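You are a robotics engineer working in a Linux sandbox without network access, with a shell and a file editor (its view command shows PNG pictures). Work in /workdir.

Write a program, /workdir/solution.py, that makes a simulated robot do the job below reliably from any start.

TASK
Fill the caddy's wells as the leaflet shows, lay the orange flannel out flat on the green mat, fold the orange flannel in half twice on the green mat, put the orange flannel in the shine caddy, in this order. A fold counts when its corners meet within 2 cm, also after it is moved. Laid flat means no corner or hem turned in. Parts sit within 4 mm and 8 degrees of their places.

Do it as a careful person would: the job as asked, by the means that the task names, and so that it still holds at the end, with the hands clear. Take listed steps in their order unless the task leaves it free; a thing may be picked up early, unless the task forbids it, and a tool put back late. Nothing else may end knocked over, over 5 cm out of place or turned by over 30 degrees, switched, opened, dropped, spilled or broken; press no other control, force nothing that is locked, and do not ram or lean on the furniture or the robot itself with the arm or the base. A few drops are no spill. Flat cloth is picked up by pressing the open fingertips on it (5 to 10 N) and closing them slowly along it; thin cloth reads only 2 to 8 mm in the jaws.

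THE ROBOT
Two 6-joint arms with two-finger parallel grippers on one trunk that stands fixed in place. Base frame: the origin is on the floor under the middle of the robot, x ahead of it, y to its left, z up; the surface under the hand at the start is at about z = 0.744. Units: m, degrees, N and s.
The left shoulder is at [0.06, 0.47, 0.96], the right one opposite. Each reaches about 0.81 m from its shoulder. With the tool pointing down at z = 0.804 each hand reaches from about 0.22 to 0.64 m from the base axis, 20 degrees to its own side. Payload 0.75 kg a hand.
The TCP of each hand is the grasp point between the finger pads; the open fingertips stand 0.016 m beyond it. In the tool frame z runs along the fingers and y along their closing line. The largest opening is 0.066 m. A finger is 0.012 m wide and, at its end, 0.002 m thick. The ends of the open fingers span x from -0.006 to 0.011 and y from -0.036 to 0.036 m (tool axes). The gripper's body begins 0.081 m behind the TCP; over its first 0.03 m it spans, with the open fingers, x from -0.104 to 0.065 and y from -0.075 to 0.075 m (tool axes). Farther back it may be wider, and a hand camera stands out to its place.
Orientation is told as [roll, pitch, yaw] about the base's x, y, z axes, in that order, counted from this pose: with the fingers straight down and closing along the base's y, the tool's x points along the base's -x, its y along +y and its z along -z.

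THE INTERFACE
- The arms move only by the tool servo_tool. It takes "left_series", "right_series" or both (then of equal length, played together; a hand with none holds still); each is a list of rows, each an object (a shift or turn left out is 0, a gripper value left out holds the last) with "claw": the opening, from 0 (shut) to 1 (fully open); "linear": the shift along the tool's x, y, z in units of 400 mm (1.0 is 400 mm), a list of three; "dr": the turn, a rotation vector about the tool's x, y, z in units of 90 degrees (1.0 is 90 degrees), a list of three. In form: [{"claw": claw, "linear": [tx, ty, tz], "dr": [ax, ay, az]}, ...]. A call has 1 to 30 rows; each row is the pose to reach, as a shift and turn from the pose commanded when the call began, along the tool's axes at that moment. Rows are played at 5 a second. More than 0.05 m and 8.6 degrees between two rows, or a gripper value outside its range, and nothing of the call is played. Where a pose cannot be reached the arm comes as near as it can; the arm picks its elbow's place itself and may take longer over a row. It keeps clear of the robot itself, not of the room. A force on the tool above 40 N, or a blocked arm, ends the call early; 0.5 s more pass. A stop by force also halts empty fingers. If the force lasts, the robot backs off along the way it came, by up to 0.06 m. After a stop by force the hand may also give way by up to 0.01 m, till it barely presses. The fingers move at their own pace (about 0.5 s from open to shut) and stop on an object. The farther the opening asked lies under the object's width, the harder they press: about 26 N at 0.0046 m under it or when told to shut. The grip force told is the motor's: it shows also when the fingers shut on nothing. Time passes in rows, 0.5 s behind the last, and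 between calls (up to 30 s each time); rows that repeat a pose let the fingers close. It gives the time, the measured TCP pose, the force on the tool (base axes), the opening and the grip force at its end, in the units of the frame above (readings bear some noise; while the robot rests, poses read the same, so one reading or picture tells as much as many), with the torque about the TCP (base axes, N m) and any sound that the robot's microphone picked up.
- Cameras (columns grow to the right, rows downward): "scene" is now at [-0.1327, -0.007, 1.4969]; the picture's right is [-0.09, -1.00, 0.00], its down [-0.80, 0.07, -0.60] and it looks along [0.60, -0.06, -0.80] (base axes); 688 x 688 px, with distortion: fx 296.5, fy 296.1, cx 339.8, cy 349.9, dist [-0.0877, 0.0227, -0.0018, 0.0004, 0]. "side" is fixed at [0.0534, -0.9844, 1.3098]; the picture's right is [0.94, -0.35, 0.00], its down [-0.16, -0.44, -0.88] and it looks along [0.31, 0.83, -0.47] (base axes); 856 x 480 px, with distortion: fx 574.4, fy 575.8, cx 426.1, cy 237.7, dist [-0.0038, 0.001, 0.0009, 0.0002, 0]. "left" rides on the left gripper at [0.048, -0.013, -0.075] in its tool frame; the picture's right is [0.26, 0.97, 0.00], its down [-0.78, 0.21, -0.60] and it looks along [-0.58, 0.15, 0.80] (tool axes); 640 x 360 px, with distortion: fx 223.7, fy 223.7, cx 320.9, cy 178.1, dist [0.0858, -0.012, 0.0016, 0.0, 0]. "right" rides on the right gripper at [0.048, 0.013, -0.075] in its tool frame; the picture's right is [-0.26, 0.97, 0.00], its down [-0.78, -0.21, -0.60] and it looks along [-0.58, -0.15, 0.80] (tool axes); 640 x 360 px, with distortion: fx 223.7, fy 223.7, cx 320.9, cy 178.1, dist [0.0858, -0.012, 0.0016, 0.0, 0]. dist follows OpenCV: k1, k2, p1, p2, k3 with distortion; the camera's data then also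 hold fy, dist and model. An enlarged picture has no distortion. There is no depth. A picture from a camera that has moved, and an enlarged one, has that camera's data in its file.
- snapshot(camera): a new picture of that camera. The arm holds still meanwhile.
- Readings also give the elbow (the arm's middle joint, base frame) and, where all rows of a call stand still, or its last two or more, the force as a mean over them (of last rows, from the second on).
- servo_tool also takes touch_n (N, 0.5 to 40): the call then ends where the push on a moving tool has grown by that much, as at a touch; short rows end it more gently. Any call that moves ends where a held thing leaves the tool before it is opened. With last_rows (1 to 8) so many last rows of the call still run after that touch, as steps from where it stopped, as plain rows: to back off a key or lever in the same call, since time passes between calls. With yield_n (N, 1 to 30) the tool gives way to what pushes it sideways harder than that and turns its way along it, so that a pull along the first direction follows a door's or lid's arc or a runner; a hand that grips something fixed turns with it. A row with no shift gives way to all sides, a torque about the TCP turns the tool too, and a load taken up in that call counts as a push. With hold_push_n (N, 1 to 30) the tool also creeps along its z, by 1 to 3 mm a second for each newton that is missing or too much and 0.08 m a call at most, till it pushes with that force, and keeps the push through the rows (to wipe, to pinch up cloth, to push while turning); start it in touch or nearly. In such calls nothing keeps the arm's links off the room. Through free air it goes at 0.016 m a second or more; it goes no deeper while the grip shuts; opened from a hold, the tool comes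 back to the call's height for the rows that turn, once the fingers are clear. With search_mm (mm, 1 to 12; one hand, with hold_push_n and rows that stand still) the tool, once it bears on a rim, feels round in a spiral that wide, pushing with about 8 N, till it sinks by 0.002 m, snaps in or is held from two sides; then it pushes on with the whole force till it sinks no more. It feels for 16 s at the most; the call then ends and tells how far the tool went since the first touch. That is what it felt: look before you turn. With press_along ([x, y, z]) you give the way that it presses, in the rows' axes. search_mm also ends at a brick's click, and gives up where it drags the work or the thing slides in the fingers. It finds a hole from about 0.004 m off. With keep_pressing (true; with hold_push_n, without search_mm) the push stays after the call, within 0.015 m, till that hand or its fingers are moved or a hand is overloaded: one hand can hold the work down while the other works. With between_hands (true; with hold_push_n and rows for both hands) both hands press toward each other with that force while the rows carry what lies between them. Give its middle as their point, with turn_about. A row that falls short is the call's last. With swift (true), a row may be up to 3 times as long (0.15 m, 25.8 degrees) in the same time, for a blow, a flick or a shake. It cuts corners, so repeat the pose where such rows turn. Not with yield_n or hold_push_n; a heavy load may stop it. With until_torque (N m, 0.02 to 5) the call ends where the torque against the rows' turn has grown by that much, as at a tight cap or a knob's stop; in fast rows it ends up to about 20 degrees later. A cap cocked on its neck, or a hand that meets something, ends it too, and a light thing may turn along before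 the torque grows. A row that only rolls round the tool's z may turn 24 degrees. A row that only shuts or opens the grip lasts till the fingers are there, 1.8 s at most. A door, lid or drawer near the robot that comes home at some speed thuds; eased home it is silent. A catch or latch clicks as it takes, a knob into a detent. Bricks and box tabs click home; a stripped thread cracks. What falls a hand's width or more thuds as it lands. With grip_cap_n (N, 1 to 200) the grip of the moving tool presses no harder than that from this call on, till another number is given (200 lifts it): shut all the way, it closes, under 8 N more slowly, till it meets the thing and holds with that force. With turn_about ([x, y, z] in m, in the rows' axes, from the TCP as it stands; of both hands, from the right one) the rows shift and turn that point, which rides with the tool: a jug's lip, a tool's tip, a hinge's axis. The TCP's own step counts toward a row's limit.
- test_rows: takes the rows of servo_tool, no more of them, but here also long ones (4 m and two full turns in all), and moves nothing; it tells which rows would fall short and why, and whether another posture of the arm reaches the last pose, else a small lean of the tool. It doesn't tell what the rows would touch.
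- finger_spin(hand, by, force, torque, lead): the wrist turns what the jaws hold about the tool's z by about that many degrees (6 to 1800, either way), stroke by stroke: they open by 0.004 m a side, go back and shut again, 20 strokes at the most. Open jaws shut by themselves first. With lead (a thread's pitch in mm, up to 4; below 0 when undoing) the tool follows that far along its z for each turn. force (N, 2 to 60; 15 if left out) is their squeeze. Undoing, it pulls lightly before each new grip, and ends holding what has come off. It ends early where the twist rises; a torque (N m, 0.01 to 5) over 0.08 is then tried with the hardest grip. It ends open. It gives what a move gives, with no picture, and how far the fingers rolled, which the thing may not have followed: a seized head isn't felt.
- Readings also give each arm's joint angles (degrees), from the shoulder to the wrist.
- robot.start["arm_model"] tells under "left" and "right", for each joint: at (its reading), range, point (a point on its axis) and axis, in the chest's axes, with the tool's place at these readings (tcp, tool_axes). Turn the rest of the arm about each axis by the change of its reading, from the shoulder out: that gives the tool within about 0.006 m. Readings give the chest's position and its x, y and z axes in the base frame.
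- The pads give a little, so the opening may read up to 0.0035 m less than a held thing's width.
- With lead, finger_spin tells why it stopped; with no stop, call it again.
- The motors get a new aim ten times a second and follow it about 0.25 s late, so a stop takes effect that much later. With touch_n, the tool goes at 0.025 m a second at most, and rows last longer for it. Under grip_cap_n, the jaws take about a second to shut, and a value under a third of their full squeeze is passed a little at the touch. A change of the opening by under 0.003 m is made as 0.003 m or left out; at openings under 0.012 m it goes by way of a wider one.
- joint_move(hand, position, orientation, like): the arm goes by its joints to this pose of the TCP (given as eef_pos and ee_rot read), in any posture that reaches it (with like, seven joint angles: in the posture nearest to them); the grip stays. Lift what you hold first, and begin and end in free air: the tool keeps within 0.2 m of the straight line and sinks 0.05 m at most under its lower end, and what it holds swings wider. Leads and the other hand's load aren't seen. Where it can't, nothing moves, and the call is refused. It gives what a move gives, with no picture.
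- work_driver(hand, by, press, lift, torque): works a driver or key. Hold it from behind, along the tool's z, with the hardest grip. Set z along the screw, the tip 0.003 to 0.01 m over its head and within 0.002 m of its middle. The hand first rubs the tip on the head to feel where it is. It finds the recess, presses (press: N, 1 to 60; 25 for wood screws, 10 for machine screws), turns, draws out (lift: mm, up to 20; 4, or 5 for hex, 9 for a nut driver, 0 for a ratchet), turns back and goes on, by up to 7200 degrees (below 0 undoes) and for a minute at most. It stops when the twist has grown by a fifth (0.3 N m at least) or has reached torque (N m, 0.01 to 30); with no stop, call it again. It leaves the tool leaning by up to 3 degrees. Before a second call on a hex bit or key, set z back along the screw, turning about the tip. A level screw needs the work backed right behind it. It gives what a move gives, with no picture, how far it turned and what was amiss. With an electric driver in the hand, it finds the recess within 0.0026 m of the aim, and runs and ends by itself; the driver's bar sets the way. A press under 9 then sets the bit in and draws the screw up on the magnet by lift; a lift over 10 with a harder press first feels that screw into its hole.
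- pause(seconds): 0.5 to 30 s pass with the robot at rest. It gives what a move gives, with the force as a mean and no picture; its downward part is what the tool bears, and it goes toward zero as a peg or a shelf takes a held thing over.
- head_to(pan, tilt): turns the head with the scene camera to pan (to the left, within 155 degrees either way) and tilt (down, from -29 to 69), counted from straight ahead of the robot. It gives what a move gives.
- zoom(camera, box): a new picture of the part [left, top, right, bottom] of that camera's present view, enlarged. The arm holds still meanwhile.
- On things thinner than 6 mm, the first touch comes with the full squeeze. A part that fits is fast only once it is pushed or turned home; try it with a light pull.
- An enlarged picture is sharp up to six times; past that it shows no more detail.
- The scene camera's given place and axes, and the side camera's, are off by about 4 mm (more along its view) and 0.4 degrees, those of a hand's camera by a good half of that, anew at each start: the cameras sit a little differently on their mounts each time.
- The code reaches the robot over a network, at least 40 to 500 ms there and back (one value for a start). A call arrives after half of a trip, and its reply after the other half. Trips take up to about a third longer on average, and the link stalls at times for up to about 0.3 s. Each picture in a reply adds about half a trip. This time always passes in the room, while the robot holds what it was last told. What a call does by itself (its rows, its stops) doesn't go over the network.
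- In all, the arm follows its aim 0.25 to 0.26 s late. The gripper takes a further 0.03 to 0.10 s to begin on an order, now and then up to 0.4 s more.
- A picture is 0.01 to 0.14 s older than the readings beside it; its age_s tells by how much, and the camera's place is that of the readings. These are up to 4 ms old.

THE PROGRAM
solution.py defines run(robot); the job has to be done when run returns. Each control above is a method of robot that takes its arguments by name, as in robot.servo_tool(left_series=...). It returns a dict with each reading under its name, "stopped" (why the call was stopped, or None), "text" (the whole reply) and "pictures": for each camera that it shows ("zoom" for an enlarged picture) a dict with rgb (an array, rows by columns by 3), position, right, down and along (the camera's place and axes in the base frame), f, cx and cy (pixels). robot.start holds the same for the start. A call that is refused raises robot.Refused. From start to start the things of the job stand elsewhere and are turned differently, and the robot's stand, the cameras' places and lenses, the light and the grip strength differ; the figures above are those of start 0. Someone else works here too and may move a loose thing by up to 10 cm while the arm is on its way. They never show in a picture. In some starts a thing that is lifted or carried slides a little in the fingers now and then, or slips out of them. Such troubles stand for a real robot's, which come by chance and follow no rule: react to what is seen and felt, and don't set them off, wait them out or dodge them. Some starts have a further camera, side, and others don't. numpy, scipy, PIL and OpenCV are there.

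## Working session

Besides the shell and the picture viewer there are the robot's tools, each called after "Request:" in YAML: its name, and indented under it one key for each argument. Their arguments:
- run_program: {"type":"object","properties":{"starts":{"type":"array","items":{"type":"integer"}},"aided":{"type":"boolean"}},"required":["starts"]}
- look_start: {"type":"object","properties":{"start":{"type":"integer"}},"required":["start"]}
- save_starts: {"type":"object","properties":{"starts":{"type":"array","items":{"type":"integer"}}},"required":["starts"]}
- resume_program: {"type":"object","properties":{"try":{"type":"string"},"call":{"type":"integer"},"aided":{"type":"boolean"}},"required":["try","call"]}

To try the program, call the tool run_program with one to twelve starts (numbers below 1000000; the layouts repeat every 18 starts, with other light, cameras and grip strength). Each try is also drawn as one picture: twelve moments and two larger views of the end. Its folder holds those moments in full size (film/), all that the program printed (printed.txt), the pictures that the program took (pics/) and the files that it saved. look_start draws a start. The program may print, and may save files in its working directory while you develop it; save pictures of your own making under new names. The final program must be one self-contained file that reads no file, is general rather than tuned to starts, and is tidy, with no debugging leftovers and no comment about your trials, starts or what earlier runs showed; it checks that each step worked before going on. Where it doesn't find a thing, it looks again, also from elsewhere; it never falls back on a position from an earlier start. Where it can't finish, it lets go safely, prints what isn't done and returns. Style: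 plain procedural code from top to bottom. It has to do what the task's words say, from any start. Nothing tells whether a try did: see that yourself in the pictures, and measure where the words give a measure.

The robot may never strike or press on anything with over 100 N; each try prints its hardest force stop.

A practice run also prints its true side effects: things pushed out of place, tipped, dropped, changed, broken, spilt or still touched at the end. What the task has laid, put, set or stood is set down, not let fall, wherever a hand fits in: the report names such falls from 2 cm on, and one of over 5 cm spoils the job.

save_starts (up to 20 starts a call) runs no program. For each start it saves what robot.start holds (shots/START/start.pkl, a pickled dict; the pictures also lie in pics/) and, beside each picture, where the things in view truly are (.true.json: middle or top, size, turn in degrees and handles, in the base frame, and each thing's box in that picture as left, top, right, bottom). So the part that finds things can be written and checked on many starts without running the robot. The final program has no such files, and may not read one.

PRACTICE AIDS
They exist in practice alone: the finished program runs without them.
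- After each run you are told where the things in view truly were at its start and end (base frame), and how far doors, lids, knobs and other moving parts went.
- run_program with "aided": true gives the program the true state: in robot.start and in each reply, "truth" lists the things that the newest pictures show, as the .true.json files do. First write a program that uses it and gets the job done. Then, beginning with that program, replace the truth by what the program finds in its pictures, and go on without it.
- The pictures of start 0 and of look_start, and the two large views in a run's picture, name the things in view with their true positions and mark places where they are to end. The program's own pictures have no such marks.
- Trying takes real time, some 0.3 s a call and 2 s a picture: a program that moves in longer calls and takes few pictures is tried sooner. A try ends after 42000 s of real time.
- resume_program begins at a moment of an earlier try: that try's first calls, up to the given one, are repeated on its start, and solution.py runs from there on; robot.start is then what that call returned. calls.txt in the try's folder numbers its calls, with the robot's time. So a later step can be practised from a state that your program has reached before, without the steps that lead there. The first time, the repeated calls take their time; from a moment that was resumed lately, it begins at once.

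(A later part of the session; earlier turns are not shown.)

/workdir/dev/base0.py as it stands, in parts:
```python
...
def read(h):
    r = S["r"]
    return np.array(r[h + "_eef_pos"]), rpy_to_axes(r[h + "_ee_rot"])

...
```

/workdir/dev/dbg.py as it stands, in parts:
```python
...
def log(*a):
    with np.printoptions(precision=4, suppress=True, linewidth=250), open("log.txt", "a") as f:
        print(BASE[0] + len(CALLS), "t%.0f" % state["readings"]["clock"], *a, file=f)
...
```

```bash
cd /workdir && cat dev/dbg.py dev/e54.py dev/e53.py dev/build.sh dev/t82.py dev/peeks.py; cat dev/25_hands.py
```

```text
import pickle, time, copy, base64, zlib
CALLS = []
VIEWS = []
MARKS = {}
BASE = [0]
_command = command
def command(name, **arguments):
    try:
        reply = _command(name, **arguments)
    except state["robot"].Refused as e:
        log("REFUSED", name, str(e)[:200]); raise
    if reply.get("truth"):
        state.setdefault("truth", {}).update({t["name"]: t for t in reply["truth"]})
    CALLS.append((name, arguments, {k: v for k, v in reply.items() if k not in ("pictures",)}))
    if reply.get("stopped"): log("STOPPED", name, str(reply["stopped"])[:150])
    for m in re.findall(r"\w+ hand out of reach.*", reply.get("text", "")): log("SHORT", m[:5], m[55:160])
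    return reply
def _keep(f):
    def g(*a, **k):
        v = f(*a, **k); VIEWS.append((len(CALLS), dict({k: x for k, x in v.items() if k != "rgb"}, truth=dict(state.get("truth", {}))))); return v
    return g
hand_view, scene_zoom, scene_view = _keep(hand_view), _keep(scene_zoom), _keep(scene_view)
def log(*a):
    with np.printoptions(precision=4, suppress=True, linewidth=250), open("log.txt", "a") as f:
        print(BASE[0] + len(CALLS), "t%.0f" % state["readings"]["clock"], *a, file=f)
def thing(name):
    return state.get("truth", {}).get(name) or [t for t in state["robot"].start["truth"] if t["name"] == name][0]
def show(hand, tag=""):
    p, R = hand_pose(hand); g, G = state["goal"][hand]; r = state["readings"]
    log(tag, hand, p, "miss", np.round((p - g) * 1000, 1), np.round(np.degrees(turn_between(G, R)), 1), "F", r[hand + "_wrist_force"], "w", r[hand + "_grip_width"], r[hand + "_finger_force"])
def _plain():
    s = {k: v for k, v in state.items() if k not in ("robot", "lens", "readings")}
    s["lens"] = dict({k: v for k, v in state["lens"].items() if k not in ("rgb", "colours")}, shape=state["lens"]["rgb"].shape)
    s["readings"] = {k: v for k, v in state["readings"].items() if k not in ("pictures", "text", "truth")}
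    return copy.deepcopy(s)
def mark(name):
    MARKS[name] = (BASE[0] + len(CALLS), _plain()); log("MARK", name); dump()
def restore(robot):
    ms = pickle.loads(zlib.decompress(base64.b64decode(SAVED)))
    n, s = min(ms if isinstance(ms, list) else [ms], key=lambda m: abs(m[1]["readings"]["clock"] - robot.start["clock"]) + np.abs(np.subtract(m[1]["readings"]["left_eef_pos"], robot.start["left_eef_pos"])).sum() * 1000)
    BASE[0] = n; state["push"] = {h: 0.0 for h in HANDS}; state["astray"] = set(); state.update(s); state["robot"] = robot
    state["lens"]["rgb"] = np.zeros(state["lens"]["shape"], np.uint8)
    log("RESTORED", robot.start.get("clock"))
def dump():
    pickle.dump((CALLS, VIEWS, _plain()), open("log.pkl", "wb")); pickle.dump(MARKS, open("marks.pkl", "wb"))
def guarded(f):
    def run(robot):
        try:
            f(robot)
        except Exception:
            import traceback
            log(traceback.format_exc()); print(traceback.format_exc().splitlines()[-1][-80:])
        dump()
    return run
def prepare(robot):
    begin(robot)
    key = tuple(round(float(v), 2) for v in (state["lens"]["f"], state["lens"]["cx"]))
    known = [v for k, v in pickle.loads(zlib.decompress(base64.b64decode(CACHE))).items() if k[-2:] == key]
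    park(HANDS)
    if known:
        state.update(known[0])
        for hand in HANDS: state["goal"][hand] = hand_pose(hand)
        log("cached calibration")
    else:
        survey()
        for hand in HANDS:
            calibrate(hand); park([hand])
        mark("calibrated")
def cloth(tag=""):
    t = thing("orange flannel"); c = np.array(t["own_corners"])
    log("CLOTH", tag, t["lies_open"], t["own_corners"], "top", t["top_z"], "sides", np.linalg.norm(c - np.roll(c, 1, 0), axis=1))
    return c + np.r_[state["mat"][:2] - thing("green mat")["top"][:2], 0]
def cloth_now():
    return np.array(thing("orange flannel")["own_corners"])
def look(tag, centre=None, r=0.22):
    m = state["mat"] if centre is None else centre
    scene_zoom(corners_of([m[0], m[1], 0], (r, r), MAT_Z if centre is None else centre[2]))
    return cloth(tag)
STYLE = {"rounds": 12, "tries": 1, "jaws": 0.05, "grip": 0.075, "bias": 0.004}
PEEK = set()
def pairs(c): return np.round(1000 * np.sort([np.linalg.norm(a - b) for i, a in enumerate(c) for b in c[:i]]))
def seen(tag):
    f = look_at_flannel(); VIEWS[-1][1]["tag"] = tag
    c = cloth("%s A %.3f S %s G %s N %.0f %s" % (tag, f["area"] / FLANNEL ** 2, np.round(f["sides"] * 1000), np.round(f["gaps"] * 1000), 1000 * near_hem(f, state["mat"][2])[2], state["why"]))
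    mark(tag + "." * sum(k.rstrip(".") == tag for k in MARKS))
    if "fold" in tag or "carried" in tag or "missed" in tag: log("PAIRS", pairs(c))
    return f, c
def peek(hands, tag):
    for hand in hands:
        if tag in ("push", "shut", "up", "laid", "opened", "swept"):
            r = state["readings"]; g = state["goal"][hand]
            log("  ", tag, hand, tips_of(hand), "miss", np.round((hand_pose(hand)[0] - g[0]) * 1000, 1), "lean %.0f" % math.degrees(math.acos(min(-g[1][2, 2], 1))), "Fz", r[hand + "_wrist_force"][2], "w", r[hand + "_grip_width"], r[hand + "_finger_force"])
        if tag in PEEK and tag not in ("hang", "laid", "opened"): hand_view(hand, None if tag == "top" else (140, 30, 500, 270)); VIEWS[-1][1]["tag"] = "s " + tag + " " + hand
    if tag in ("down", "opened") and "both" in PEEK:
        state["lens"] = state["lens"]; scene_zoom(corners_of([0.38, 0, 0], (0.01, 0.01), MAT_Z)); cloth(tag)
    if tag in PEEK and tag in ("hang", "laid", "opened"):
        m = np.mean([tips_of(h) for h in hands], 0); m[2] = (m[2] + MAT_Z) / 2
        scene_zoom(corners_of([m[0], m[1], 0], (0.2 if tag == "hang" else 0.12,) * 2, m[2])); VIEWS[-1][1]["tag"] = "look " + tag; cloth(tag)

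def after(tag):
    release()
    return seen("look " + tag)[0]

def folds(f):
    PEEK.update(["laid", "opened"])
    for _ in range(3):
        first_fold(f)
        f = after("first_fold")
        if f["area"] < 0.8 * FLANNEL ** 2: break
    is_doubled(f)
    iron_hem(f, FACE_TO_FACE, 0.003)
    f = after("ironed fold")
    is_doubled(f)
    turn_strip(f)
    f = after("drawn fold")
    for _ in range(3):
        second_fold(f)
        f = after("second_fold")
        if f["area"] < 0.42 * FLANNEL ** 2: break
    iron_hem(f, BACK_TO_BACK, 0.007)
    f = after("crimped fold")
    log("PAIRS", pairs(cloth("end")))

@guarded
def run(robot):
    if "SAVED" in globals():
        restore(robot)
    else:
        prepare(robot)
        fill_wells()
        park(HANDS)
    STYLE["rounds"] = 7
    folds(lay_flat())

def after(tag):
    release()
    return seen("look " + tag)[0]

def folds(f):
    PEEK.update(["laid"])
    for _ in range(3):
        first_fold(f)
        f = after("first_fold")
        if f["area"] < 0.8 * FLANNEL ** 2: break
    is_doubled(f)
    turn_strip(f)
    f = after("drawn fold")
    for _ in range(3):
        second_fold(f)
        f = after("second_fold")
        if f["area"] < 0.42 * FLANNEL ** 2: break
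    turn_packet(f)
    f = after("turned fold")
    iron(f, 1, 0.007, [1])
    f = after("ironed fold")
    c, ways = top_corner(f, 1, 0.007)
    crimp(c + 0.02 * ways[1] + 0.025 * ways[0], ways[0])
    f = after("crimped fold")
    is_quartered(f)
    for _ in range(2):
        stow(f)
        f = after("stow")
        if np.abs(to_frame(state["caddy"], f["middle"]) - TRAY_MIDDLE)[1] < 0.1: break
    log("STOWED", is_stowed(f))
    log("PAIRS", pairs(cloth("end")))

@guarded
def run(robot):
    if "SAVED" in globals():
        restore(robot)
    else:
        prepare(robot)
        fill_wells()
        park(HANDS)
    STYLE["rounds"] = 10
    folds(lay_flat())
#!/bin/bash
# build.sh exp.py -> dev build with logging; build.sh -> final
cd /workdir
if [ -n "$1" ]; then cat dev/[1-8][0-9]_*.py dev/dbg.py "$@" > solution.py; else cat dev/[1-9][0-9]_*.py > solution.py; fi
python3 -m py_compile solution.py && wc -l solution.py; date
# corners by layer for the two-hand folds: t82.py runs...
import sys,re,ast,numpy as np
f=lambda p:'(%3.0f %3.0f %2.0f)'%tuple(p)
for run in sys.argv[1:]:
    print('==',run); ids=None; hands={}
    for l in open(run+'/log.txt'):
        m=re.match(r'\d+ t\d+ +(laid|swept) (left|right) \[(.*?)\] miss \[(.*?)\] lean (\d+)',l)
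        if m: hands[m.group(2)]=(np.array(m.group(3).split(),float)*1000,np.array(m.group(4).split(),float),m.group(5))
        m=re.match(r'(\d+) t\d+ CLOTH (look )?([a-z_]+)(.*?)(\[\[.*?\]\])',l)
        if not m: continue
        c=np.array(ast.literal_eval(m.group(5)))*1000-[0,0,744]; tag=m.group(3)
        if tag=='round':
            o=np.argsort(c[:,0]); near=o[:2][np.argsort(-c[o[:2],1])]; far=o[2:][np.argsort(-c[o[2:],1])]
            ids=[far[1],near[1],near[0],far[0]]; flat=c[ids]; shown=False; continue   # L1 A right, L2 B right, L3 B left, L4 A left
        if ids is None or tag in('free','up','hang'): continue
        c=c[ids]; d=np.linalg.norm(c[:,None]-c[None],axis=2)
        if not shown: print('     flat far L',f(flat[3]),'R',f(flat[0]),'near L',f(flat[2]),'R',f(flat[1])); shown=True
        extra=' '.join('%s%s miss %s lean %s'%(h[0],np.round(p[:2]).astype(int),np.round(ms).astype(int),le) for h,(p,ms,le) in hands.items()) if tag=='laid' else ''; hands={}
        if d.max()>180: print('%4s %-11s L %s A %s  R %s A %s'%(m.group(1),tag,f(c[2]-np.r_[c[3,:2],0]),f(c[3]),f(c[1]-np.r_[c[0,:2],0]),f(c[0])),extra)
        else: print('%4s %-11s'%(m.group(1),tag),f(c[0]),' '.join(f(p) for p in c[1:]-np.r_[c[0,:2],0]),'max %.0f'%d.max(),extra)
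# peeks.py cols width tags(comma) run:from-to ... : montage of tagged views
exec(open('dev/load.py').read())
cols,w,tags=int(sys.argv[1]),int(sys.argv[2]),sys.argv[3].split(','); ims=[]
for a in sys.argv[4:]:
    run,_,rng=a.partition(':'); lo,hi=map(int,rng.split('-')) if rng else (0,1e9)
    calls,views,st=load_run(run)
    for v in views:
        n=int(os.path.basename(v['file']).split('_')[0])
        if lo<=n<=hi and v.get('tag','').startswith(tuple(tags)):
            im=v['rgb']; h=int(w*im.shape[0]/im.shape[1]); im=cv2.resize(im,(w,h),interpolation=cv2.INTER_AREA)
            cv2.putText(im,'%d:%d %s'%(num(run),n,v.get('tag','')),(2,12),0,.42,(255,255,0),1,cv2.LINE_AA); ims.append(im)
rows=[ims[i:i+cols] for i in range(0,len(ims),cols)]; out=[]
for r in rows:
    h=max(i.shape[0] for i in r); row=np.zeros((h,w*cols,3),np.uint8)
    for j,i in enumerate(r): row[:i.shape[0],j*w:j*w+w]=i
    out.append(row)
saveim('pics/m.png',np.vstack(out))


# ---------------------------------------------------------------- placing the fingertips

# Points that enclose the gripper's body, the housing on its front and the camera on its back, in tool axes.
HAND_HULL = np.array([[x, y, z] for x in (-0.035, 0.035) for y in (-0.075, 0.075) for z in (-0.075, -0.15)]
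                     + [[x, y, z] for x, z in ((-0.104, -0.081), (-0.13, -0.11), (-0.11, -0.15), (0.068, -0.06))
                        for y in (-0.028, 0.028)])


def tips_at(point, axes):
    return point - axes @ FINGERTIP, axes


def tips_of(hand):
    position, axes = hand_pose(hand)
    return position + axes @ FINGERTIP


def shifted(pose, shift):
    return pose[0] + shift, pose[1]


def level(vector):
    return unit(at_height(vector, 0.0))


def other(hand):
    return HANDS[hand == "left"]


def nearer_first(point):
    return sorted(HANDS, key=lambda hand: np.linalg.norm(point - SHOULDER[hand]))


def surface_at(points):
    """The points on the bench, the mat or the caddy under or over these."""
    points = np.array(points, float)
    in_caddy = to_frame(state["caddy"], points)[..., :2]
    on_mat = np.all(np.abs(to_frame(state["mat"], points)[..., :2]) < MAT_HALF + 0.01, -1)
    points[..., 2] = np.where(np.all(np.abs(in_caddy) < CADDY_HALF, -1),
                              np.where(in_caddy[..., 0] < DECK_BACK, DECK_Z, TRAY_Z), np.where(on_mat, MAT_Z, BENCH_Z))
    return points


def is_free(hand, position, axes, width=0.05):
    """Whether a pose is within reach, with a little to spare, and clear of bench, robot's stand and leaflet."""
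    if not within_reach(hand, position + 0.012 * outward(hand, position) - 0.01 * UP, axes):
        return False
    fingers = [[x * (0.008 + 0.3 * rise), y * (width / 2 + 0.004 + 0.55 * rise), TIP - rise]
               for rise in np.arange(0.036, 0.08, 0.006) for x in (1, -1) for y in (1, -1)]
    shape = np.r_[HAND_HULL, fingers]
    aim = motor_aim(hand, readings_for(hand, position, axes), 0.0)
    hull = position + shape @ axes.T
    both = np.r_[hull, aim[0] + shape @ aim[1].T]
    beyond = to_frame(state["mat"], hull)[:, 0] - MAT_HALF - 0.5 * (hull[:, 2] - BENCH_Z)
    return bool(hull[:, 2].min() > MAT_Z + 0.006 and not np.any((both[:, 0] < PLATFORM_X) & (both[:, 2] < PLATFORM_Z + 0.005))
                and not np.any((beyond > 0) & (hull[:, 2] < 1.03) & (hull[:, 1] < state["mat"][1] + 0.13)))


def leaning(hand, point, facing, toward, leans, tilt=np.zeros(3)):
    """The first free pose with the fingertips at a point, among those that lean toward a direction by these degrees."""
    for lean in leans:
        pose = tips_at(point, tool_axes(facing, np.radians(lean * toward + tilt)))
        if is_free(hand, *pose):
            return pose
    return None


def carrying(hand, point, facing, tilt=np.zeros(3), least=0):
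    """A free pose with the fingertips at a point, or as near it as there is one, leaning no more than it must."""
    home = at_height(SHOULDER[hand] + 0.35 * heading(-0.7 * SIDE[hand]), max(point[2], 0.9))
    for share in np.linspace(0, 1, 41):
        place = point + share * (home - point)
        pose = (leaning(hand, place, facing, outward(hand, place), range(least, 75, 2), tilt)
                or leaning(hand, place, facing, -heading(0), range(3, 31, 3), tilt))
        if pose is not None:
            return pose
    raise Trouble("a place is out of reach")


def apart(poses):
    """Whether the two hands are clear of each other in these poses."""
    hulls = [poses[hand][0] + HAND_HULL @ poses[hand][1].T for hand in HANDS]
    ways = np.array([heading(angle) + slope * UP for angle in np.arange(0, 6.3, 0.1) for slope in (-0.4, -0.2, 0, 0.2, 0.4)]).T
    return bool(np.any((hulls[0] @ ways).min(0) > (hulls[1] @ ways).max(0)))


def side_by_side(wanted):
    """Poses of both hands, each for a point, a facing and a tilt. They lean outward till they are clear of each other."""
    for least in range(0, 50, 6):
        poses = {hand: carrying(hand, *wanted[hand], least) for hand in HANDS}
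        if apart(poses):
            break
    return poses


def go(poses, shift=np.zeros(3), **options):
    return follow({hand: [shifted(pose, shift)] for hand, pose in poses.items()}, **options)


def goals(hands):
    return {hand: state["goal"][hand] for hand in hands}


def approach(poses, height=0.07):
    """Brings hands from where they are to a height over their poses, keeping well above the bench."""
    paths = {}
    for hand, pose in poses.items():
        above = shifted(pose, height * UP)
        on_way = blend(hand, state["goal"][hand], above, 0.6, True)
        paths[hand] = [(at_height(on_way[0], max(on_way[0][2], 0.93)), on_way[1]), above]
    follow(paths, step=0.045, swing=True)


def push_down(hands, push):
    """The options of a call in which the hands press straight down."""
    down = np.zeros(3)
    for hand in hands:
        high, low = (pose_of(hand, readings_for(hand, *shifted(state["goal"][hand], z * UP))) for z in (0.0, -0.01))
        down += unit(low[0] - high[0]) @ state["aim"][hand][1]
    return {"hold_push_n": push, "press_along": unit(down).tolist()}


def pitched(facing, pitch):
    return tool_axes(facing, pitch * heading(facing))


def facing_of(hand):
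    return attitude(state["goal"][hand][1])[0]


def held_point(hand):
    position, axes = state["goal"][hand]
    return position + axes @ FINGERTIP
```

```bash
cd /workdir && python3 dev/t82.py runs/108_start{1,3,5,7,9,12,20,24,26} | sed 's/ miss [^]]*\] lean [0-9]*//g'; grep -h "FOLD LINE" runs/108_start{1,3,5,7,9,12,20,24,26}/log.txt | sed 's/.*LINE//' | paste - -
```

```text
== runs/108_start1
     flat far L (589  12 23) R (606 -238 14) near L (343  41  8) R (340 -232  5)
 311 taut        L (-229  16 31) A (506  16 22)  R (-239   5 20) A (514 -240 14) 
 315 laid        L (-11  14 29) A (518  15 23)  R (-20   4 13) A (526 -242 14) l[505  22] r[ 507 -228]
 320 first_fold  L (-26  12 28) A (521  18 22)  R (-30   3 16) A (526 -242 14) 
 334 opened      L (  3  -2  9) A (531  32  9)  R ( -5   5 15) A (534 -240  6) 
 347 ironed      L (  3  -1  7) A (528  37  6)  R ( -2   5 11) A (531 -240  7) 
 363 drawn       L ( -1   1  7) A (333  39  5)  R ( -5  -2 11) A (605  35  7) 
 380 taut        L (  0   7 48) A (272  17 34)  R ( -5  -2 11) A (508  59  7) 
 384 laid        (507  62  7) ( -4  -3 11) (-35 -20 37) (-34 -27 24) max 50 l[475  36] r[485 -61]
 392 second_fold (503  66  4) ( -4  -3  9) ( -4  -6 15) (-22 -18  9) max 29 
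 406 opened      (501  61  4) ( -4  -3  9) ( -2  -5 11) (-17 -11  9) max 21 
 420 crimped     (504  63  2) ( -3  -2  7) ( -5  -2 10) (-17 -10  8) max 21 
 420 end         (504  63  2) ( -3  -2  7) ( -5  -2 10) (-17 -10  8) max 21 
== runs/108_start3
     flat far L (556  83 17) R (578 -182 10) near L (299  92  1) R (307 -181  3)
 294 taut        L (-233  13 21) A (505  76 17)  R (-245  12 21) A (517 -192 12) 
 298 laid        L ( -3  -2 14) A (506  79 11)  R (-24  -1 13) A (525 -191 11) l[505  70] r[ 503 -180]
 303 first_fold  L ( 14  -3 15) A (511  79  2)  R (-14  -3 19) A (529 -191  4) 
 317 opened      L ( 18  -3 14) A (510  81  2)  R ( -7  -3 15) A (527 -190  2) 
 332 ironed      L ( 23  -1  7) A (501  80 11)  R ( -1  -3 10) A (524 -193  1) 
 347 drawn       L (  6  23 11) A (289  34 11)  R (  4  -1 10) A (563  38  1) 
 364 taut        L ( -4  18 30) A (269  27 19)  R (  5  -2 11) A (512  42  1) 
 368 laid        (520  41  1) (  4  -1  9) (-28  -4 22) (-26 -22 11) max 37 l[499  18] r[491 -81]
 376 second_fold (520  41  1) (  4   0  6) ( 10   6 12) ( -8 -23 20) max 35 
 390 opened      (518  38  1) (  5   0  6) ( 11   5 12) (  3 -22 16) max 28 
 406 crimped     (511  38  1) (  5   1  6) (  9   8  6) (  7 -22 13) max 31 
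 406 end         (511  38  1) (  5   1  6) (  9   8  6) (  7 -22 13) max 31 
== runs/108_start5
     flat far L (566 127 20) R (567 -124 13) near L (327 173  9) R (302 -98  4)
 316 taut        L (-208  21 31) A (485 134 20)  R (-239   3 21) A (514 -115 14) 
 319 laid        L (-20   2 21) A (511 153  4)  R (-16   1 13) A (524 -114 14) l[490 144] r[ 507 -105]
 324 first_fold  L (-27   1 24) A (509 152  9)  R (-23  -1 15) A (523 -114 14) 
 338 opened      L ( 18   1  1) A (507 156  3)  R (  0   1 16) A (532 -113  3) 
 351 ironed      L ( 29   2  1) A (493 155  2)  R (  2  -1 11) A (528 -116  1) 
 366 drawn       L (  3  28  1) A (296  48  3)  R (  2   1 11) A (569  44  1) 
 381 taut        L (  0  38 21) A (273  18 30)  R (  2   1 11) A (517  46  1) 
 385 laid        (521  48  1) (  1   3  9) (-22   3 11) (-21 -35 20) max 45 l[501  21] r[500 -76]
 391 second_fold (521  49  1) (  2   3  6) (  7   3 16) (  0 -37 15) max 41 
 405 opened      (521  45  1) (  3   3  6) (  8   3 16) (  8 -28 15) max 33 
 421 crimped     (521  45  1) (  4   3  5) (  8   3 13) (  6 -28 13) max 32 
 421 end         (521  45  1) (  4   3  5) (  8   3 13) (  6 -28 13) max 32 
== runs/108_start7
     flat far L (587  39  1) R (588 -234 13) near L (314  37  3) R (321 -230  1)
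 318 taut        L (-242   8 30) A (524  38  1)  R (-242   7 19) A (521 -236 13) 
 322 laid        L (-29   6 20) A (533  38  1)  R ( -5   8 13) A (518 -237 12) l[499  31] r[ 507 -217]
 327 first_fold  L (-49 -15 34) A (533  38  1)  R (-14  10 14) A (519 -236 11) 
 341 opened      L ( 34 -28  1) A (529  39  1)  R ( 16   8 12) A (523 -234  2) 
 356 ironed      L ( 25  -8  1) A (531  37  1)  R ( 15   6 12) A (529 -238  3) 
 372 drawn       L ( 10  29  0) A (300  17  1)  R ( -6  15 12) A (575  18  3) 
 387 taut        L ( 23  36 17) A (253   8 -1)  R ( -5  17 12) A (527  13  3) 
 391 laid        (527  14  3) ( -5  19 12) (-34  13 12) (-94 -105 10) max 153 l[501  10] r[501 -91]
 397 second_fold (527  13  2) ( -4  21  7) (  7  16 22) (-103 -101 10) max 161 
 411 opened      (523  14  2) ( -4  22  5) ( 13  20 15) (-101 -101 10) max 166 
 427 crimped     (527  14  1) ( -3  21  7) ( 12  22  3) (-95 -103  9) max 165 
 427 end         (527  14  1) ( -3  21  7) ( 12  22  3) (-95 -103  9) max 165 
== runs/108_start9
     flat far L (568 171  1) R (573 -98 13) near L (298 162  2) R (305 -112  1)
 346 taut        L (-245  -3 20) A (524 174  2)  R (-241  -3 19) A (520 -98 14) 
 349 laid        L (-26   1 12) A (528 174  1)  R (-21  -1 10) A (517 -97 13) l[497 166] r[492 -86]
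 354 first_fold  L (-39   2  6) A (528 174  2)  R (-33  -2  5) A (517 -97 13) 
 366 opened      L (-19  -7 15) A (528 171  1)  R ( -2   2 15) A (516 -101  9) 
 379 ironed      L (-20  -8 16) A (524 174  1)  R ( -2   2 14) A (516 -101 10) 
 395 drawn       L (  7 -21 16) A (299  63  1)  R ( -2  -1 14) A (574  51 10) 
 410 taut        L ( -2 -13 36) A (276  54 22)  R ( -3  -2 15) A (522  59 10) 
 414 laid        (530  61  5) ( -1   0  7) (-28 -16 28) (-28  -3 13) max 40 l[500  40] r[499 -59]
 420 second_fold (530  60  6) ( -1   0  9) (  1  -8 14) (-17   3 13) max 21 
 434 opened      (527  59  3) ( -1   0  5) (  5  -4  5) ( -5   0 15) max 15 
 450 crimped     (530  58  2) ( -1   1  3) (  5  -3  4) ( -5   2 11) max 13 
 450 end         (530  58  2) ( -1   1  3) (  5  -3  4) ( -5   2 11) max 13 
== runs/108_start12
     flat far L (570  69 15) R (566 -205 12) near L (305  82  1) R (303 -185 15)
 383 taut        L (-239   6 20) A (518  63 15)  R (-240  28 16) A (519 -212 12) 
 387 laid        L (-16   2  6) A (528  61 16)  R (-26  24  9) A (533 -214 12) l[507  60] r[ 502 -194]
 392 first_fold  L (-25   4 13) A (536  60 13)  R (-28  27 14) A (533 -214 12) 
 406 opened      L ( -5   1 16) A (535  60  9)  R (-19  25  2) A (536 -212  9) 
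 419 ironed      L (  0   2 10) A (536  60  4)  R (-18  26  2) A (531 -215  9) 
 434 drawn       L ( -4  -2 11) A (303  58  6)  R (-26 -18  2) A (572  55  9) 
 449 taut        L ( 13   5 47) A (267  55 25)  R (-27 -17  2) A (528  57 10) 
 453 laid        (542  55  2) (-28 -18  2) (-25   2 34) (-39  -7 13) max 41 l[510  38] r[498 -54]
 459 second_fold (529  68  5) (-26 -22  2) (  7   0 10) (-33  -7 26) max 44 
 473 opened      (529  61  5) (-27 -22  2) (  8   1  7) (-18  13 18) max 42 
 487 crimped     (526  61  3) (-26 -23  3) (  8   3  3) (-12  15 11) max 43 
 487 end         (526  61  3) (-26 -23  3) (  8   3  3) (-12  15 11) max 43 
== runs/108_start20
     flat far L (580   9 23) R (581 -250 13) near L (325  35  9) R (315 -239  6)
 286 taut        L (-229  -3 39) A (500  10 23)  R (-252  14  9) A (515 -253 13) 
 290 laid        L (-10  -4 31) A (502  10 23)  R (-36  13  4) A (527 -253 14) l[496  11] r[ 505 -240]
 295 first_fold  L (  4   1 10) A (514  17  8)  R (-18   8 22) A (528 -253 12) 
 309 opened      L (  4   1  6) A (509  17  5)  R ( -1   3 12) A (530 -252  8) 
 324 ironed      L (  0   3  4) A (508  20  2)  R (  1   2  6) A (526 -252  3) 
 339 drawn       L ( -2   0  4) A (298  39  2)  R ( -2   2  6) A (567  34  3) 
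 356 taut        L (  1   0 45) A (266  43 31)  R ( -1   1  6) A (518  46  3) 
 360 laid        (524  47  1) ( -1   1  5) (-30   0 33) (-29   1 20) max 44 l[503  27] r[510 -70]
 368 second_fold (524  47  1) ( -1   1  5) (  1   1 10) (-19   5 12) max 23 
 382 opened      (520  42  1) ( -1   2  3) (  1   2  8) (-17   7 10) max 20 
 398 crimped     (524  42  1) ( -1   2  3) (  1   3 10) (-15  11  8) max 20 
 398 end         (524  42  1) ( -1   2  3) (  1   3 10) (-15  11  8) max 20 
== runs/108_start24
     flat far L (602 118 10) R (596 -144 11) near L (331 123  3) R (323 -153  1)
 282 taut        L (-232 -20 21) A (516 140  8)  R (-244 -17 20) A (524 -131 11) 
 286 laid        L (-43  -3  8) A (529 143  7)  R (-18   4  9) A (511 -132 13) l[478 131] r[ 486 -120]
 291 first_fold  L (-58   0  7) A (530 141  8)  R (-29   3  5) A (513 -132 10) 
 305 opened      L (-21   4 18) A (524 139  9)  R (  5   7 18) A (512 -129  4) 
 318 ironed      L (-22   5 18) A (525 140  7)  R (  8   9  9) A (512 -132  3) 
 333 drawn       L ( -6 -22 18) A (307  66  8)  R ( -8   7  9) A (577  56  3) 
 348 taut        L (  1 -24 46) A (280  57 31)  R (-14  16  5) A (529  67  3) 
 351 laid        (528  71  3) (-16  17  6) (-24 -24 37) (-29   4 12) max 52 l[493  55] r[505 -44]
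 357 second_fold (528  71  1) (-16  17  5) (  5  -3  1) (-36  12 10) max 45 
 371 opened      (523  73  1) (-17  16  3) (  6  -4  2) (-28  13  5) max 38 
 387 crimped     (528  74  1) (-16  17  3) (  5  -3  2) (-30  15  5) max 39 
 387 end         (528  74  1) (-16  17  3) (  5  -3  2) (-30  15  5) max 39 
== runs/108_start26
     flat far L (584 134  5) R (582 -132  3) near L (315 137  3) R (307 -141  1)
 396 taut        L (-259   7 25) A (535 128  5)  R (-247   4 18) A (524 -140  3) 
 400 laid        L (-22   7 17) A (546 125  6)  R (-17   1 14) A (513 -140  3) l[523 126] r[ 493 -126]
 405 first_fold  L ( -2   5 12) A (546 126  2)  R (  4   1 17) A (513 -141  2) 
 419 opened      L ( -1   5  4) A (543 127  1)  R ( 12   2 11) A (511 -138  1) 
 432 ironed      L ( -3   3  3) A (538 132  1)  R (  9   2 12) A (509 -141  1) 
 447 drawn       L ( -4  -5  3) A (301  62  1)  R ( -3   8 13) A (573  43  1) 
 462 taut        L ( -1  -4 46) A (275  54 22)  R ( -4   8 13) A (527  55  1) 
 466 laid        (538  52  2) ( -4   8 13) (-35  11 35) (-35  15 12) max 49 l[505  49] r[509 -52]
 472 second_fold (539  52  1) ( -3  10  9) ( -2  10 11) (-30  13 13) max 35 
 486 opened      (535  53  1) ( -3  11  7) ( -2  10  9) (-15  14 11) max 23 
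 502 crimped     (541  50  1) ( -2  10  7) ( -3  10  8) (-16  15 11) max 24 
 502 end         (541  50  1) ( -2  10  7) ( -3  10  8) (-16  15 11) max 24 
 [ 0.3895 -0.1039  0.0068] lengths [117. 116.]	 [ 0.3768 -0.0237  0.102 ] lengths [102. 107.]
 [ 0.3882 -0.0549  0.0007] lengths [116. 116.]	 [ 0.3843 -0.021  -0.0854] lengths [114. 109.]
 [0.3863 0.0114 0.0695] lengths [108. 117.]	 [ 0.3859 -0.0268  0.002 ] lengths [114. 115.]
 [ 0.3878 -0.0961  0.0327] lengths [113. 117.]	 [ 0.3872 -0.0386 -0.0176] lengths [115. 115.]
 [ 0.3832  0.0421 -0.017 ] lengths [112. 109.]	 [ 0.3858 -0.0107  0.0135] lengths [115. 115.]
 [ 0.3895 -0.0649 -0.0305] lengths [118. 115.]	 [ 0.3897  0.0073 -0.1283] lengths [119. 113.]
 [ 0.3866 -0.1191  0.0394] lengths [112. 116.]	 [ 0.3894 -0.0307  0.0758] lengths [115. 120.]
 [0.3775 0.0021 0.0285] lengths [102. 107.]	 [ 0.3861 -0.0075  0.1152] lengths [112. 118.]
 [ 0.3909  0.0139 -0.1155] lengths [125. 111.]	 [ 0.3899 -0.0072  0.0377] lengths [115. 118.]
```

```bash
cd /workdir && python3 dev/peeks.py 4 400 "look second_fold,look crimped" runs/108_start1 runs/108_start20 runs/108_start26 runs/108_start9 && ls runs/108_start20/ runs/108_start20/film | head -40
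```

```text
runs/108_start20/:
calls.txt
film
film.png
log.pkl
log.txt
marks.pkl
pics
printed.txt
solution.py

runs/108_start20/film:
00_0s.png
01_27s.png
02_79s.png
03_105s.png
04_156s.png
05_224s.png
06_285s.png
07_409s.png
08_476s.png
09_549s.png
10_637s.png
11_692s.png
```

View /workdir/pics/m.png

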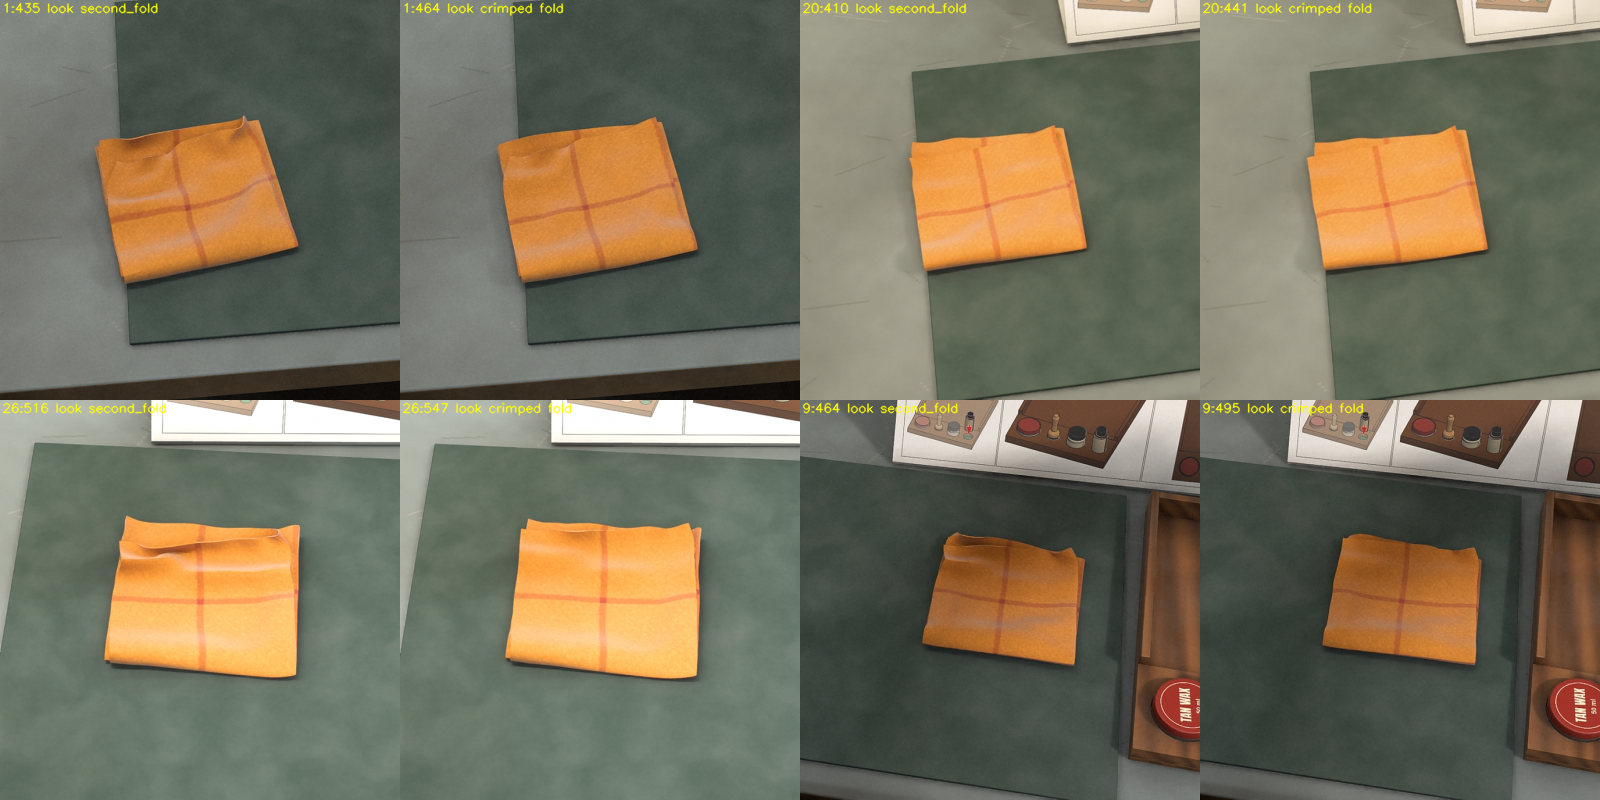

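```bash
cd /workdir && python3 - <<'E'
import re
for s in (24,9,7,12):
    L=open(f'runs/108_start{s}/log.txt').read().splitlines()
    i=[k for k,l in enumerate(L) if 'look first_fold' in l][0]
    for l in L[i:i+12]:
        if re.search(r'TOP|swept|DOUBLED',l): print(s,l[:130])
E
python3 dev/peeks.py 4 400 "look first_fold,look ironed" runs/108_start24 runs/108_start9 runs/108_start7 runs/108_start12
```

```text
24 291 t483 DOUBLED [0.071 0.069 0.069]
24 291 t483 TOP 0 [67. 67.] [0.5163 0.1387 0.748 ]
24 291 t483 TOP 3 [65. 61.] [ 0.5137 -0.1305  0.748 ]
24 301 t505    swept left [0.4793 0.1187 0.75  ] miss [-4.  -4.5  1.8] lean 14 Fz 8.2 w 0.066 0.7
24 301 t505    swept right [ 0.479  -0.1104  0.7506] miss [-1.9  3.8  2.4] lean 14 Fz 10.2 w 0.066 0.0
9 354 t578 DOUBLED [0.078 0.078 0.079]
9 354 t578 TOP 0 [63. 68.] [0.5246 0.1699 0.748 ]
9 354 t578 TOP 3 [63. 64.] [ 0.5198 -0.098   0.748 ]
9 362 t597    swept left [0.4883 0.1516 0.7502] miss [-3. -3.  2.] lean 14 Fz 10.0 w 0.066 0.5
9 362 t597    swept right [ 0.4844 -0.0794  0.7502] miss [-2.9  2.2  2. ] lean 14 Fz 8.9 w 0.066 0.0
7 327 t471 DOUBLED [0.018 0.079 0.018]
7 327 t471 TOP 0 [52. 70.] [0.5389 0.0348 0.748 ]
7 327 t471 TOP 3 [66. 49.] [ 0.5362 -0.2273  0.748 ]
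7 337 t490    swept left [0.5035 0.0182 0.7504] miss [-2.4 -1.2  1.8] lean 24 Fz 9.3 w 0.066 0.9
7 337 t490    swept right [ 0.5013 -0.2095  0.7495] miss [-2.   1.6  1.3] lean 14 Fz 9.1 w 0.066 1.0
12 392 t664 DOUBLED [0.073 0.071 0.073]
12 392 t664 TOP 0 [67. 67.] [0.5323 0.0607 0.748 ]
12 392 t664 TOP 3 [63. 69.] [ 0.5301 -0.2074  0.748 ]
12 402 t686    swept left [0.4946 0.0413 0.7511] miss [-4.7 -3.7  2.8] lean 16 Fz 10.8 w 0.0658 0.4
12 402 t686    swept right [ 0.4954 -0.1895  0.7503] miss [-1.8  1.7  2. ] lean 14 Fz 10.4 w 0.0658 1.1
```

View /workdir/pics/m.png

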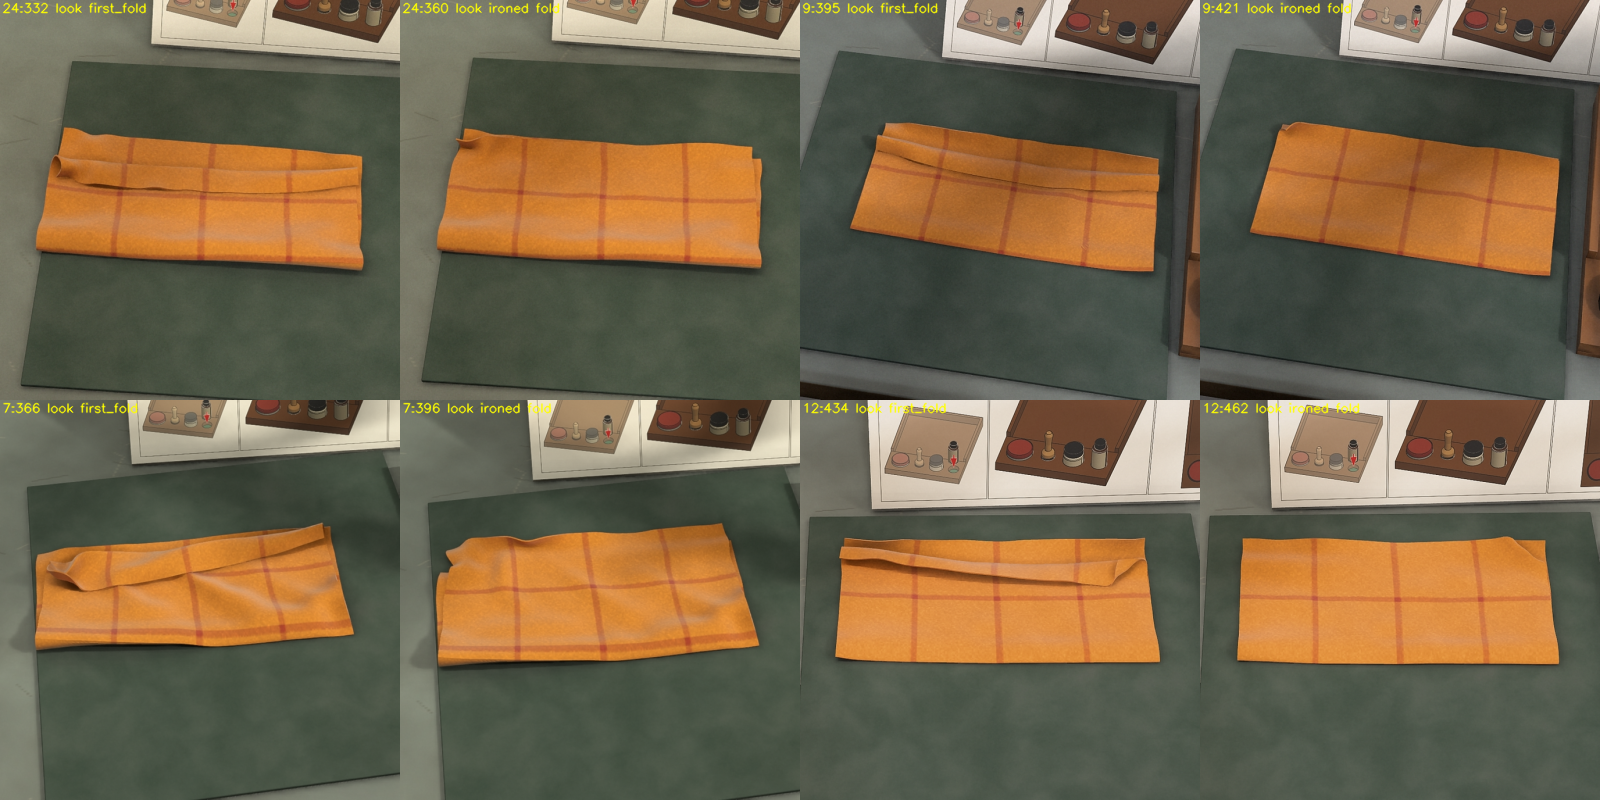

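```bash
cd /workdir && cat dev/load.py dev/dry.py | head -120; grep -h "TAUT" runs/108_start{3,5,7,24}/log.txt | cut -c1-170
```

```text
import glob, pickle, json, os, sys
for _f in sorted(glob.glob('/workdir/dev/[1-8][0-9]_*.py')): exec(compile(open(_f).read(), _f, 'exec'))
from PIL import Image
np.set_printoptions(precision=4, suppress=True, linewidth=220)
def saveim(p, a): Image.fromarray(np.clip(a, 0, 255).astype(np.uint8)).save(p)
def load_run(run):
    """calls, views (with rgb, 'call', 'file'), state"""
    calls, views, st = pickle.load(open(run + '/log.pkl', 'rb'))
    fs = [f for f in sorted(glob.glob(run + '/pics/*.png'), key=lambda f: int(os.path.basename(f).split('_')[0])) if not os.path.basename(f).startswith('000')]
    out = []; fs = fs[len(fs) - len(views):]
    for (k, v), f in zip(views, fs):
        v = dict(v); v['rgb'] = np.array(Image.open(f).convert('RGB')); v['call'] = k; v['file'] = f; v.pop('colours', None); out.append(v)
    assert len(fs) == len(views), (len(fs), len(views))
    return calls, out, st
def truth_of(start):
    return {t['name']: t for t in json.load(open(f'/workdir/shots/{start % 18}/pics/000_scene.true.json'))['things']}
def num(run): return int(run.rstrip('/').split('start')[-1])
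def tool_view(v):
    return placed(v, v['mount'][0], v['mount'][1])
def replay_aims(calls):
    """commanded pose per hand after each call (valid while no stops)"""
    aim={}; out=[]
    for name,args,rep in calls:
        if name=='joint_move':
            aim[args['hand']]=(np.array(args['position']),Rotation.from_euler('xyz',args['orientation'],degrees=True).as_matrix()@FINGERS_DOWN)
        if name=='servo_tool':
            for h in HANDS:
                if h+'_series' in args and h in aim:
                    r=args[h+'_series'][-1]; p,R=aim[h]
                    aim[h]=(p+R@np.array(r.get('linear',[0,0,0]))*.4, R@turn(np.array(r.get('dr',[0,0,0]))*math.pi/2))
                    if rep['stopped'] or 'hold_push_n' in args: aim.pop(h)
        out.append(dict(aim))
    return out
def rep_pose(rep,h):
    return np.array(rep[h+'_eef_pos']),Rotation.from_euler('xyz',rep[h+'_ee_rot'],degrees=True).as_matrix()@FINGERS_DOWN
def jac(h,q):
    p,R=pose_of(h,q); J=np.zeros((6,6))
    for i in range(6):
        p2,R2=pose_of(h,q+np.eye(6)[i]*1e-5); J[:3,i]=(p2-p)/1e-5; J[3:,i]=turn_between(R,R2)/1e-5
    return J
# kinematic dry run of the cloth steps on all mats
exec(open('/workdir/dev/load.py').read())
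exec([l for l in open('/workdir/dev/dbg.py') if l.startswith('STYLE')][0])
def log(*a): pass
def peek(*a): pass
def show(*a): pass
def mark(*a): pass
def cloth(*a): pass
def hand_view(*a): pass
def cloth_now(): return np.zeros((4,3))
TRACE=[]; W={h:0.066 for h in HANDS}; CLASH=[]
def play(aims, claws=None, **o):
    for h,p in aims.items():
        for pose in p: TRACE.append((h,joints_of(h,*pose),pose))
        state['aim'][h]=p[-1]
        if claws and h in claws: W[h]=max(claws[h][-1]*FULL_OPENING,0.003)
    CLASH.append(not apart(state['goal']))
    return {'stopped':None}
def hand_pose(h): return state['goal'][h]
def opening(h): return W[h]
def thickness(h): return 0.0036
def reset_aim(h): pass
def take_stock(h): pass
def covered(p): return 0
def shortfall(*a): return 0.015
def find_caddy(w): pass
_carrying=carrying; SHORT=[]
def carrying(hand, point, *a, **k):
    p=_carrying(hand, point, *a, **k); SHORT.append(np.linalg.norm(p[0]+p[1]@FINGERTIP-point)); return p
def setup(n, seed=0):
    t=truth_of(n); m=t['green mat']['top']; rng=np.random.default_rng(seed)
    state.update(mat=np.array([m[0],m[1],0.0]),caddy=np.array([m[0]-.01,m[1]-.325,0.0]),errors={h:np.r_[rng.normal(0,.03,6)*(seed>0),np.zeros(24)] for h in HANDS},trim={h:np.zeros(6) for h in HANDS},going={h:np.zeros(6) for h in HANDS},goal={},aim={},slant={h:0. for h in HANDS},push={h:0. for h in HANDS},astray=set())
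    for h in HANDS:
        W[h]=0.066
        f=math.radians(35)*SIDE[h]; state['goal'][h]=state['aim'][h]=(at_height(SHOULDER[h]+.27*heading(f),1.06),tool_axes(f))
def report(tag):
    out=''
    for h in HANDS:
        q=np.degrees([x[1] for x in TRACE if x[0]==h])
        if len(q): out+=' %s q2<%3.0f q4 %4.0f..%3.0f q5 %3.0f..%3.0f q6 %4.0f..%3.0f j%3.0f x%.3f'%(h[0],q[:,1].max(),q[:,3].min(),q[:,3].max(),q[:,4].min(),q[:,4].max(),q[:,5].min(),q[:,5].max(),np.abs(np.diff(q,axis=0)).max(),min(x[2][0][0] for x in TRACE if x[0]==h))
    print(tag,out,'short %.0f'%(1000*max(SHORT,default=0)),'clash',sum(CLASH)); TRACE.clear(); SHORT.clear(); CLASH.clear()
def rect(frame,d,w):
    g=level_grid(np.array(frame[:2])-.22,np.array(frame[:2])+.22,CELL,CLOTH_Z); l=np.abs(to_frame(frame,g))
    return describe({'grid':g,'mask':(l[...,0]<d/2)&(l[...,1]<w/2),'stripes':1.0*((np.abs(l[...,0]-d/2+.064)<.002)|(l[...,0]<.002)|(np.abs(l[...,1]-w/2+.064)<.002)),'warmth':l[...,0]*0+1.3})
def scene_zoom(r): return None
state['lens']={'position':np.array([-.13,0,1.5])}
VIEWS=[[0,{}]]
def map_flannel(v,lo,hi): return rect(((lo[0]+hi[0])/2-.03+.06,(lo[1]+hi[1])/2,0),.12,.27) if hi[0]-lo[0]>.19 else None
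_pr=pressing; PIT=[]
def pressing(hand,point,facing,pitch=0,*a):
    p=_pr(hand,point,facing,pitch,*a); PIT.append(None if p is None else round(np.degrees(attitude(p[1])[1])@heading(facing))); return p
def quarter():
    x,y,yaw=fold_place(); return rect((x+.0675,y+.0675,yaw),.135,.135)
SEEN=[None]
def seen(tag): return SEEN[0],None
MATS=(0,1,5,14,16)
if __name__=='__main__':
  for name in sys.argv[2:]:
    for n in MATS:
        setup(n,int(sys.argv[1]))
        try:
            if name=='f1': first_fold(rect(work_place(),.27,.27))
            if name=='turn': print(turn_over(rect((.45,.1,.3),.15,.2),np.linspace([.36,.14+lane()[1],CLOTH_Z],[.34,-.1+lane()[1],CLOTH_Z],240)),end=' '); release()
            if name=='far': print(turn_over(rect((.45,.1,.3),.15,.2),np.linspace([.49,-.1,CLOTH_Z],[.5,.16,CLOTH_Z],260)),end=' '); release()
            if name=='side': print(turn_over(rect((.45,.1,.3),.15,.2),np.linspace([.51,.1,CLOTH_Z],[.3,.03,CLOTH_Z],230)),end=' '); release()
            if name=='side2': print(turn_over(rect((.45,.1,.3),.15,.2),np.linspace([.3,-.03,CLOTH_Z],[.51,0,CLOTH_Z],230)),end=' '); release()
            if name=='draw': print(draw(np.linspace([.46,.38,CLOTH_Z],[.58,.2,CLOTH_Z],220)),end=' '); release()
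            if name=='hang': hang_out(rect((.45,.1,.3),.15,.2)); release()
            if name=='slide': print(slide_flannel(rect(work_place()-[.025,0,0],.27,.27),work_place()),end=' ')
            if name=='tw': x,y,yaw=work_place(); turn_strip(rect((x+.0675,y,yaw),.135,.27))
            sp=on_mat([0.425, 0.0, 0.0], (FLANNEL / 2, FLANNEL / 4))
            if name=='f2': second_fold(rect((*sp,0),.27,.14))
            xf=min(.52,state['mat'][0]+.155)
            if name=='i1': iron_hem(rect((xf-.0675,work_place()[1],0),.135,.27),FACE_TO_FACE,.003)
            if name=='i2': iron_hem(rect((xf-.0675,sp[1],0),.135,.135),BACK_TO_BACK,.007)
            if name=='tp': turn_packet(rect((sp[0]+.0675,sp[1],0),.135,.135))
            pk=rect((*on_mat([0.38, -0.08, 0.0], (0.095, 0.095)),0),.135,.135)
            if name=='stow': press_corners(pk); stow(pk)
            park(HANDS)
        except Exception as e:
294 t412 TAUT before [ 0.5813 -0.0414  0.0485] after [ 0.525  -0.0513  0.0125] guess [ 0.515  -0.041   0.0015] length 273 274
364 t526 TAUT before [ 0.57   -0.0261 -0.0729] after [ 0.5222 -0.0226 -0.0315] guess [ 0.515  -0.0258  0.0015] length 137 137
316 t442 TAUT before [ 0.5873  0.0105 -0.031 ] after [0.5218 0.0224 0.0676] guess [ 0.515   0.0203 -0.0022] length 272 276
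381 t555 TAUT before [ 0.5678 -0.0201 -0.119 ] after [ 0.5228 -0.0188 -0.0024] guess [ 0.515  -0.0206 -0.0022] length 137 137
318 t455 TAUT before [ 0.5925 -0.0922  0.0288] after [ 0.5266 -0.093   0.0116] guess [ 0.515  -0.0923 -0.0008] length 277 278
387 t568 TAUT before [ 0.5743 -0.0291  0.0179] after [ 0.5243 -0.0335 -0.0136] guess [ 0.515  -0.0293 -0.0008] length 145 146
282 t462 TAUT before [ 0.5956 -0.0134  0.0271] after [0.5184 0.0033 0.0662] guess [ 0.515  -0.0136 -0.0007] length 268 275
348 t589 TAUT before [ 0.5733 -0.005   0.0215] after [0.5255 0.013  0.0584] guess [ 0.515  -0.0052 -0.0007] length 137 140
```

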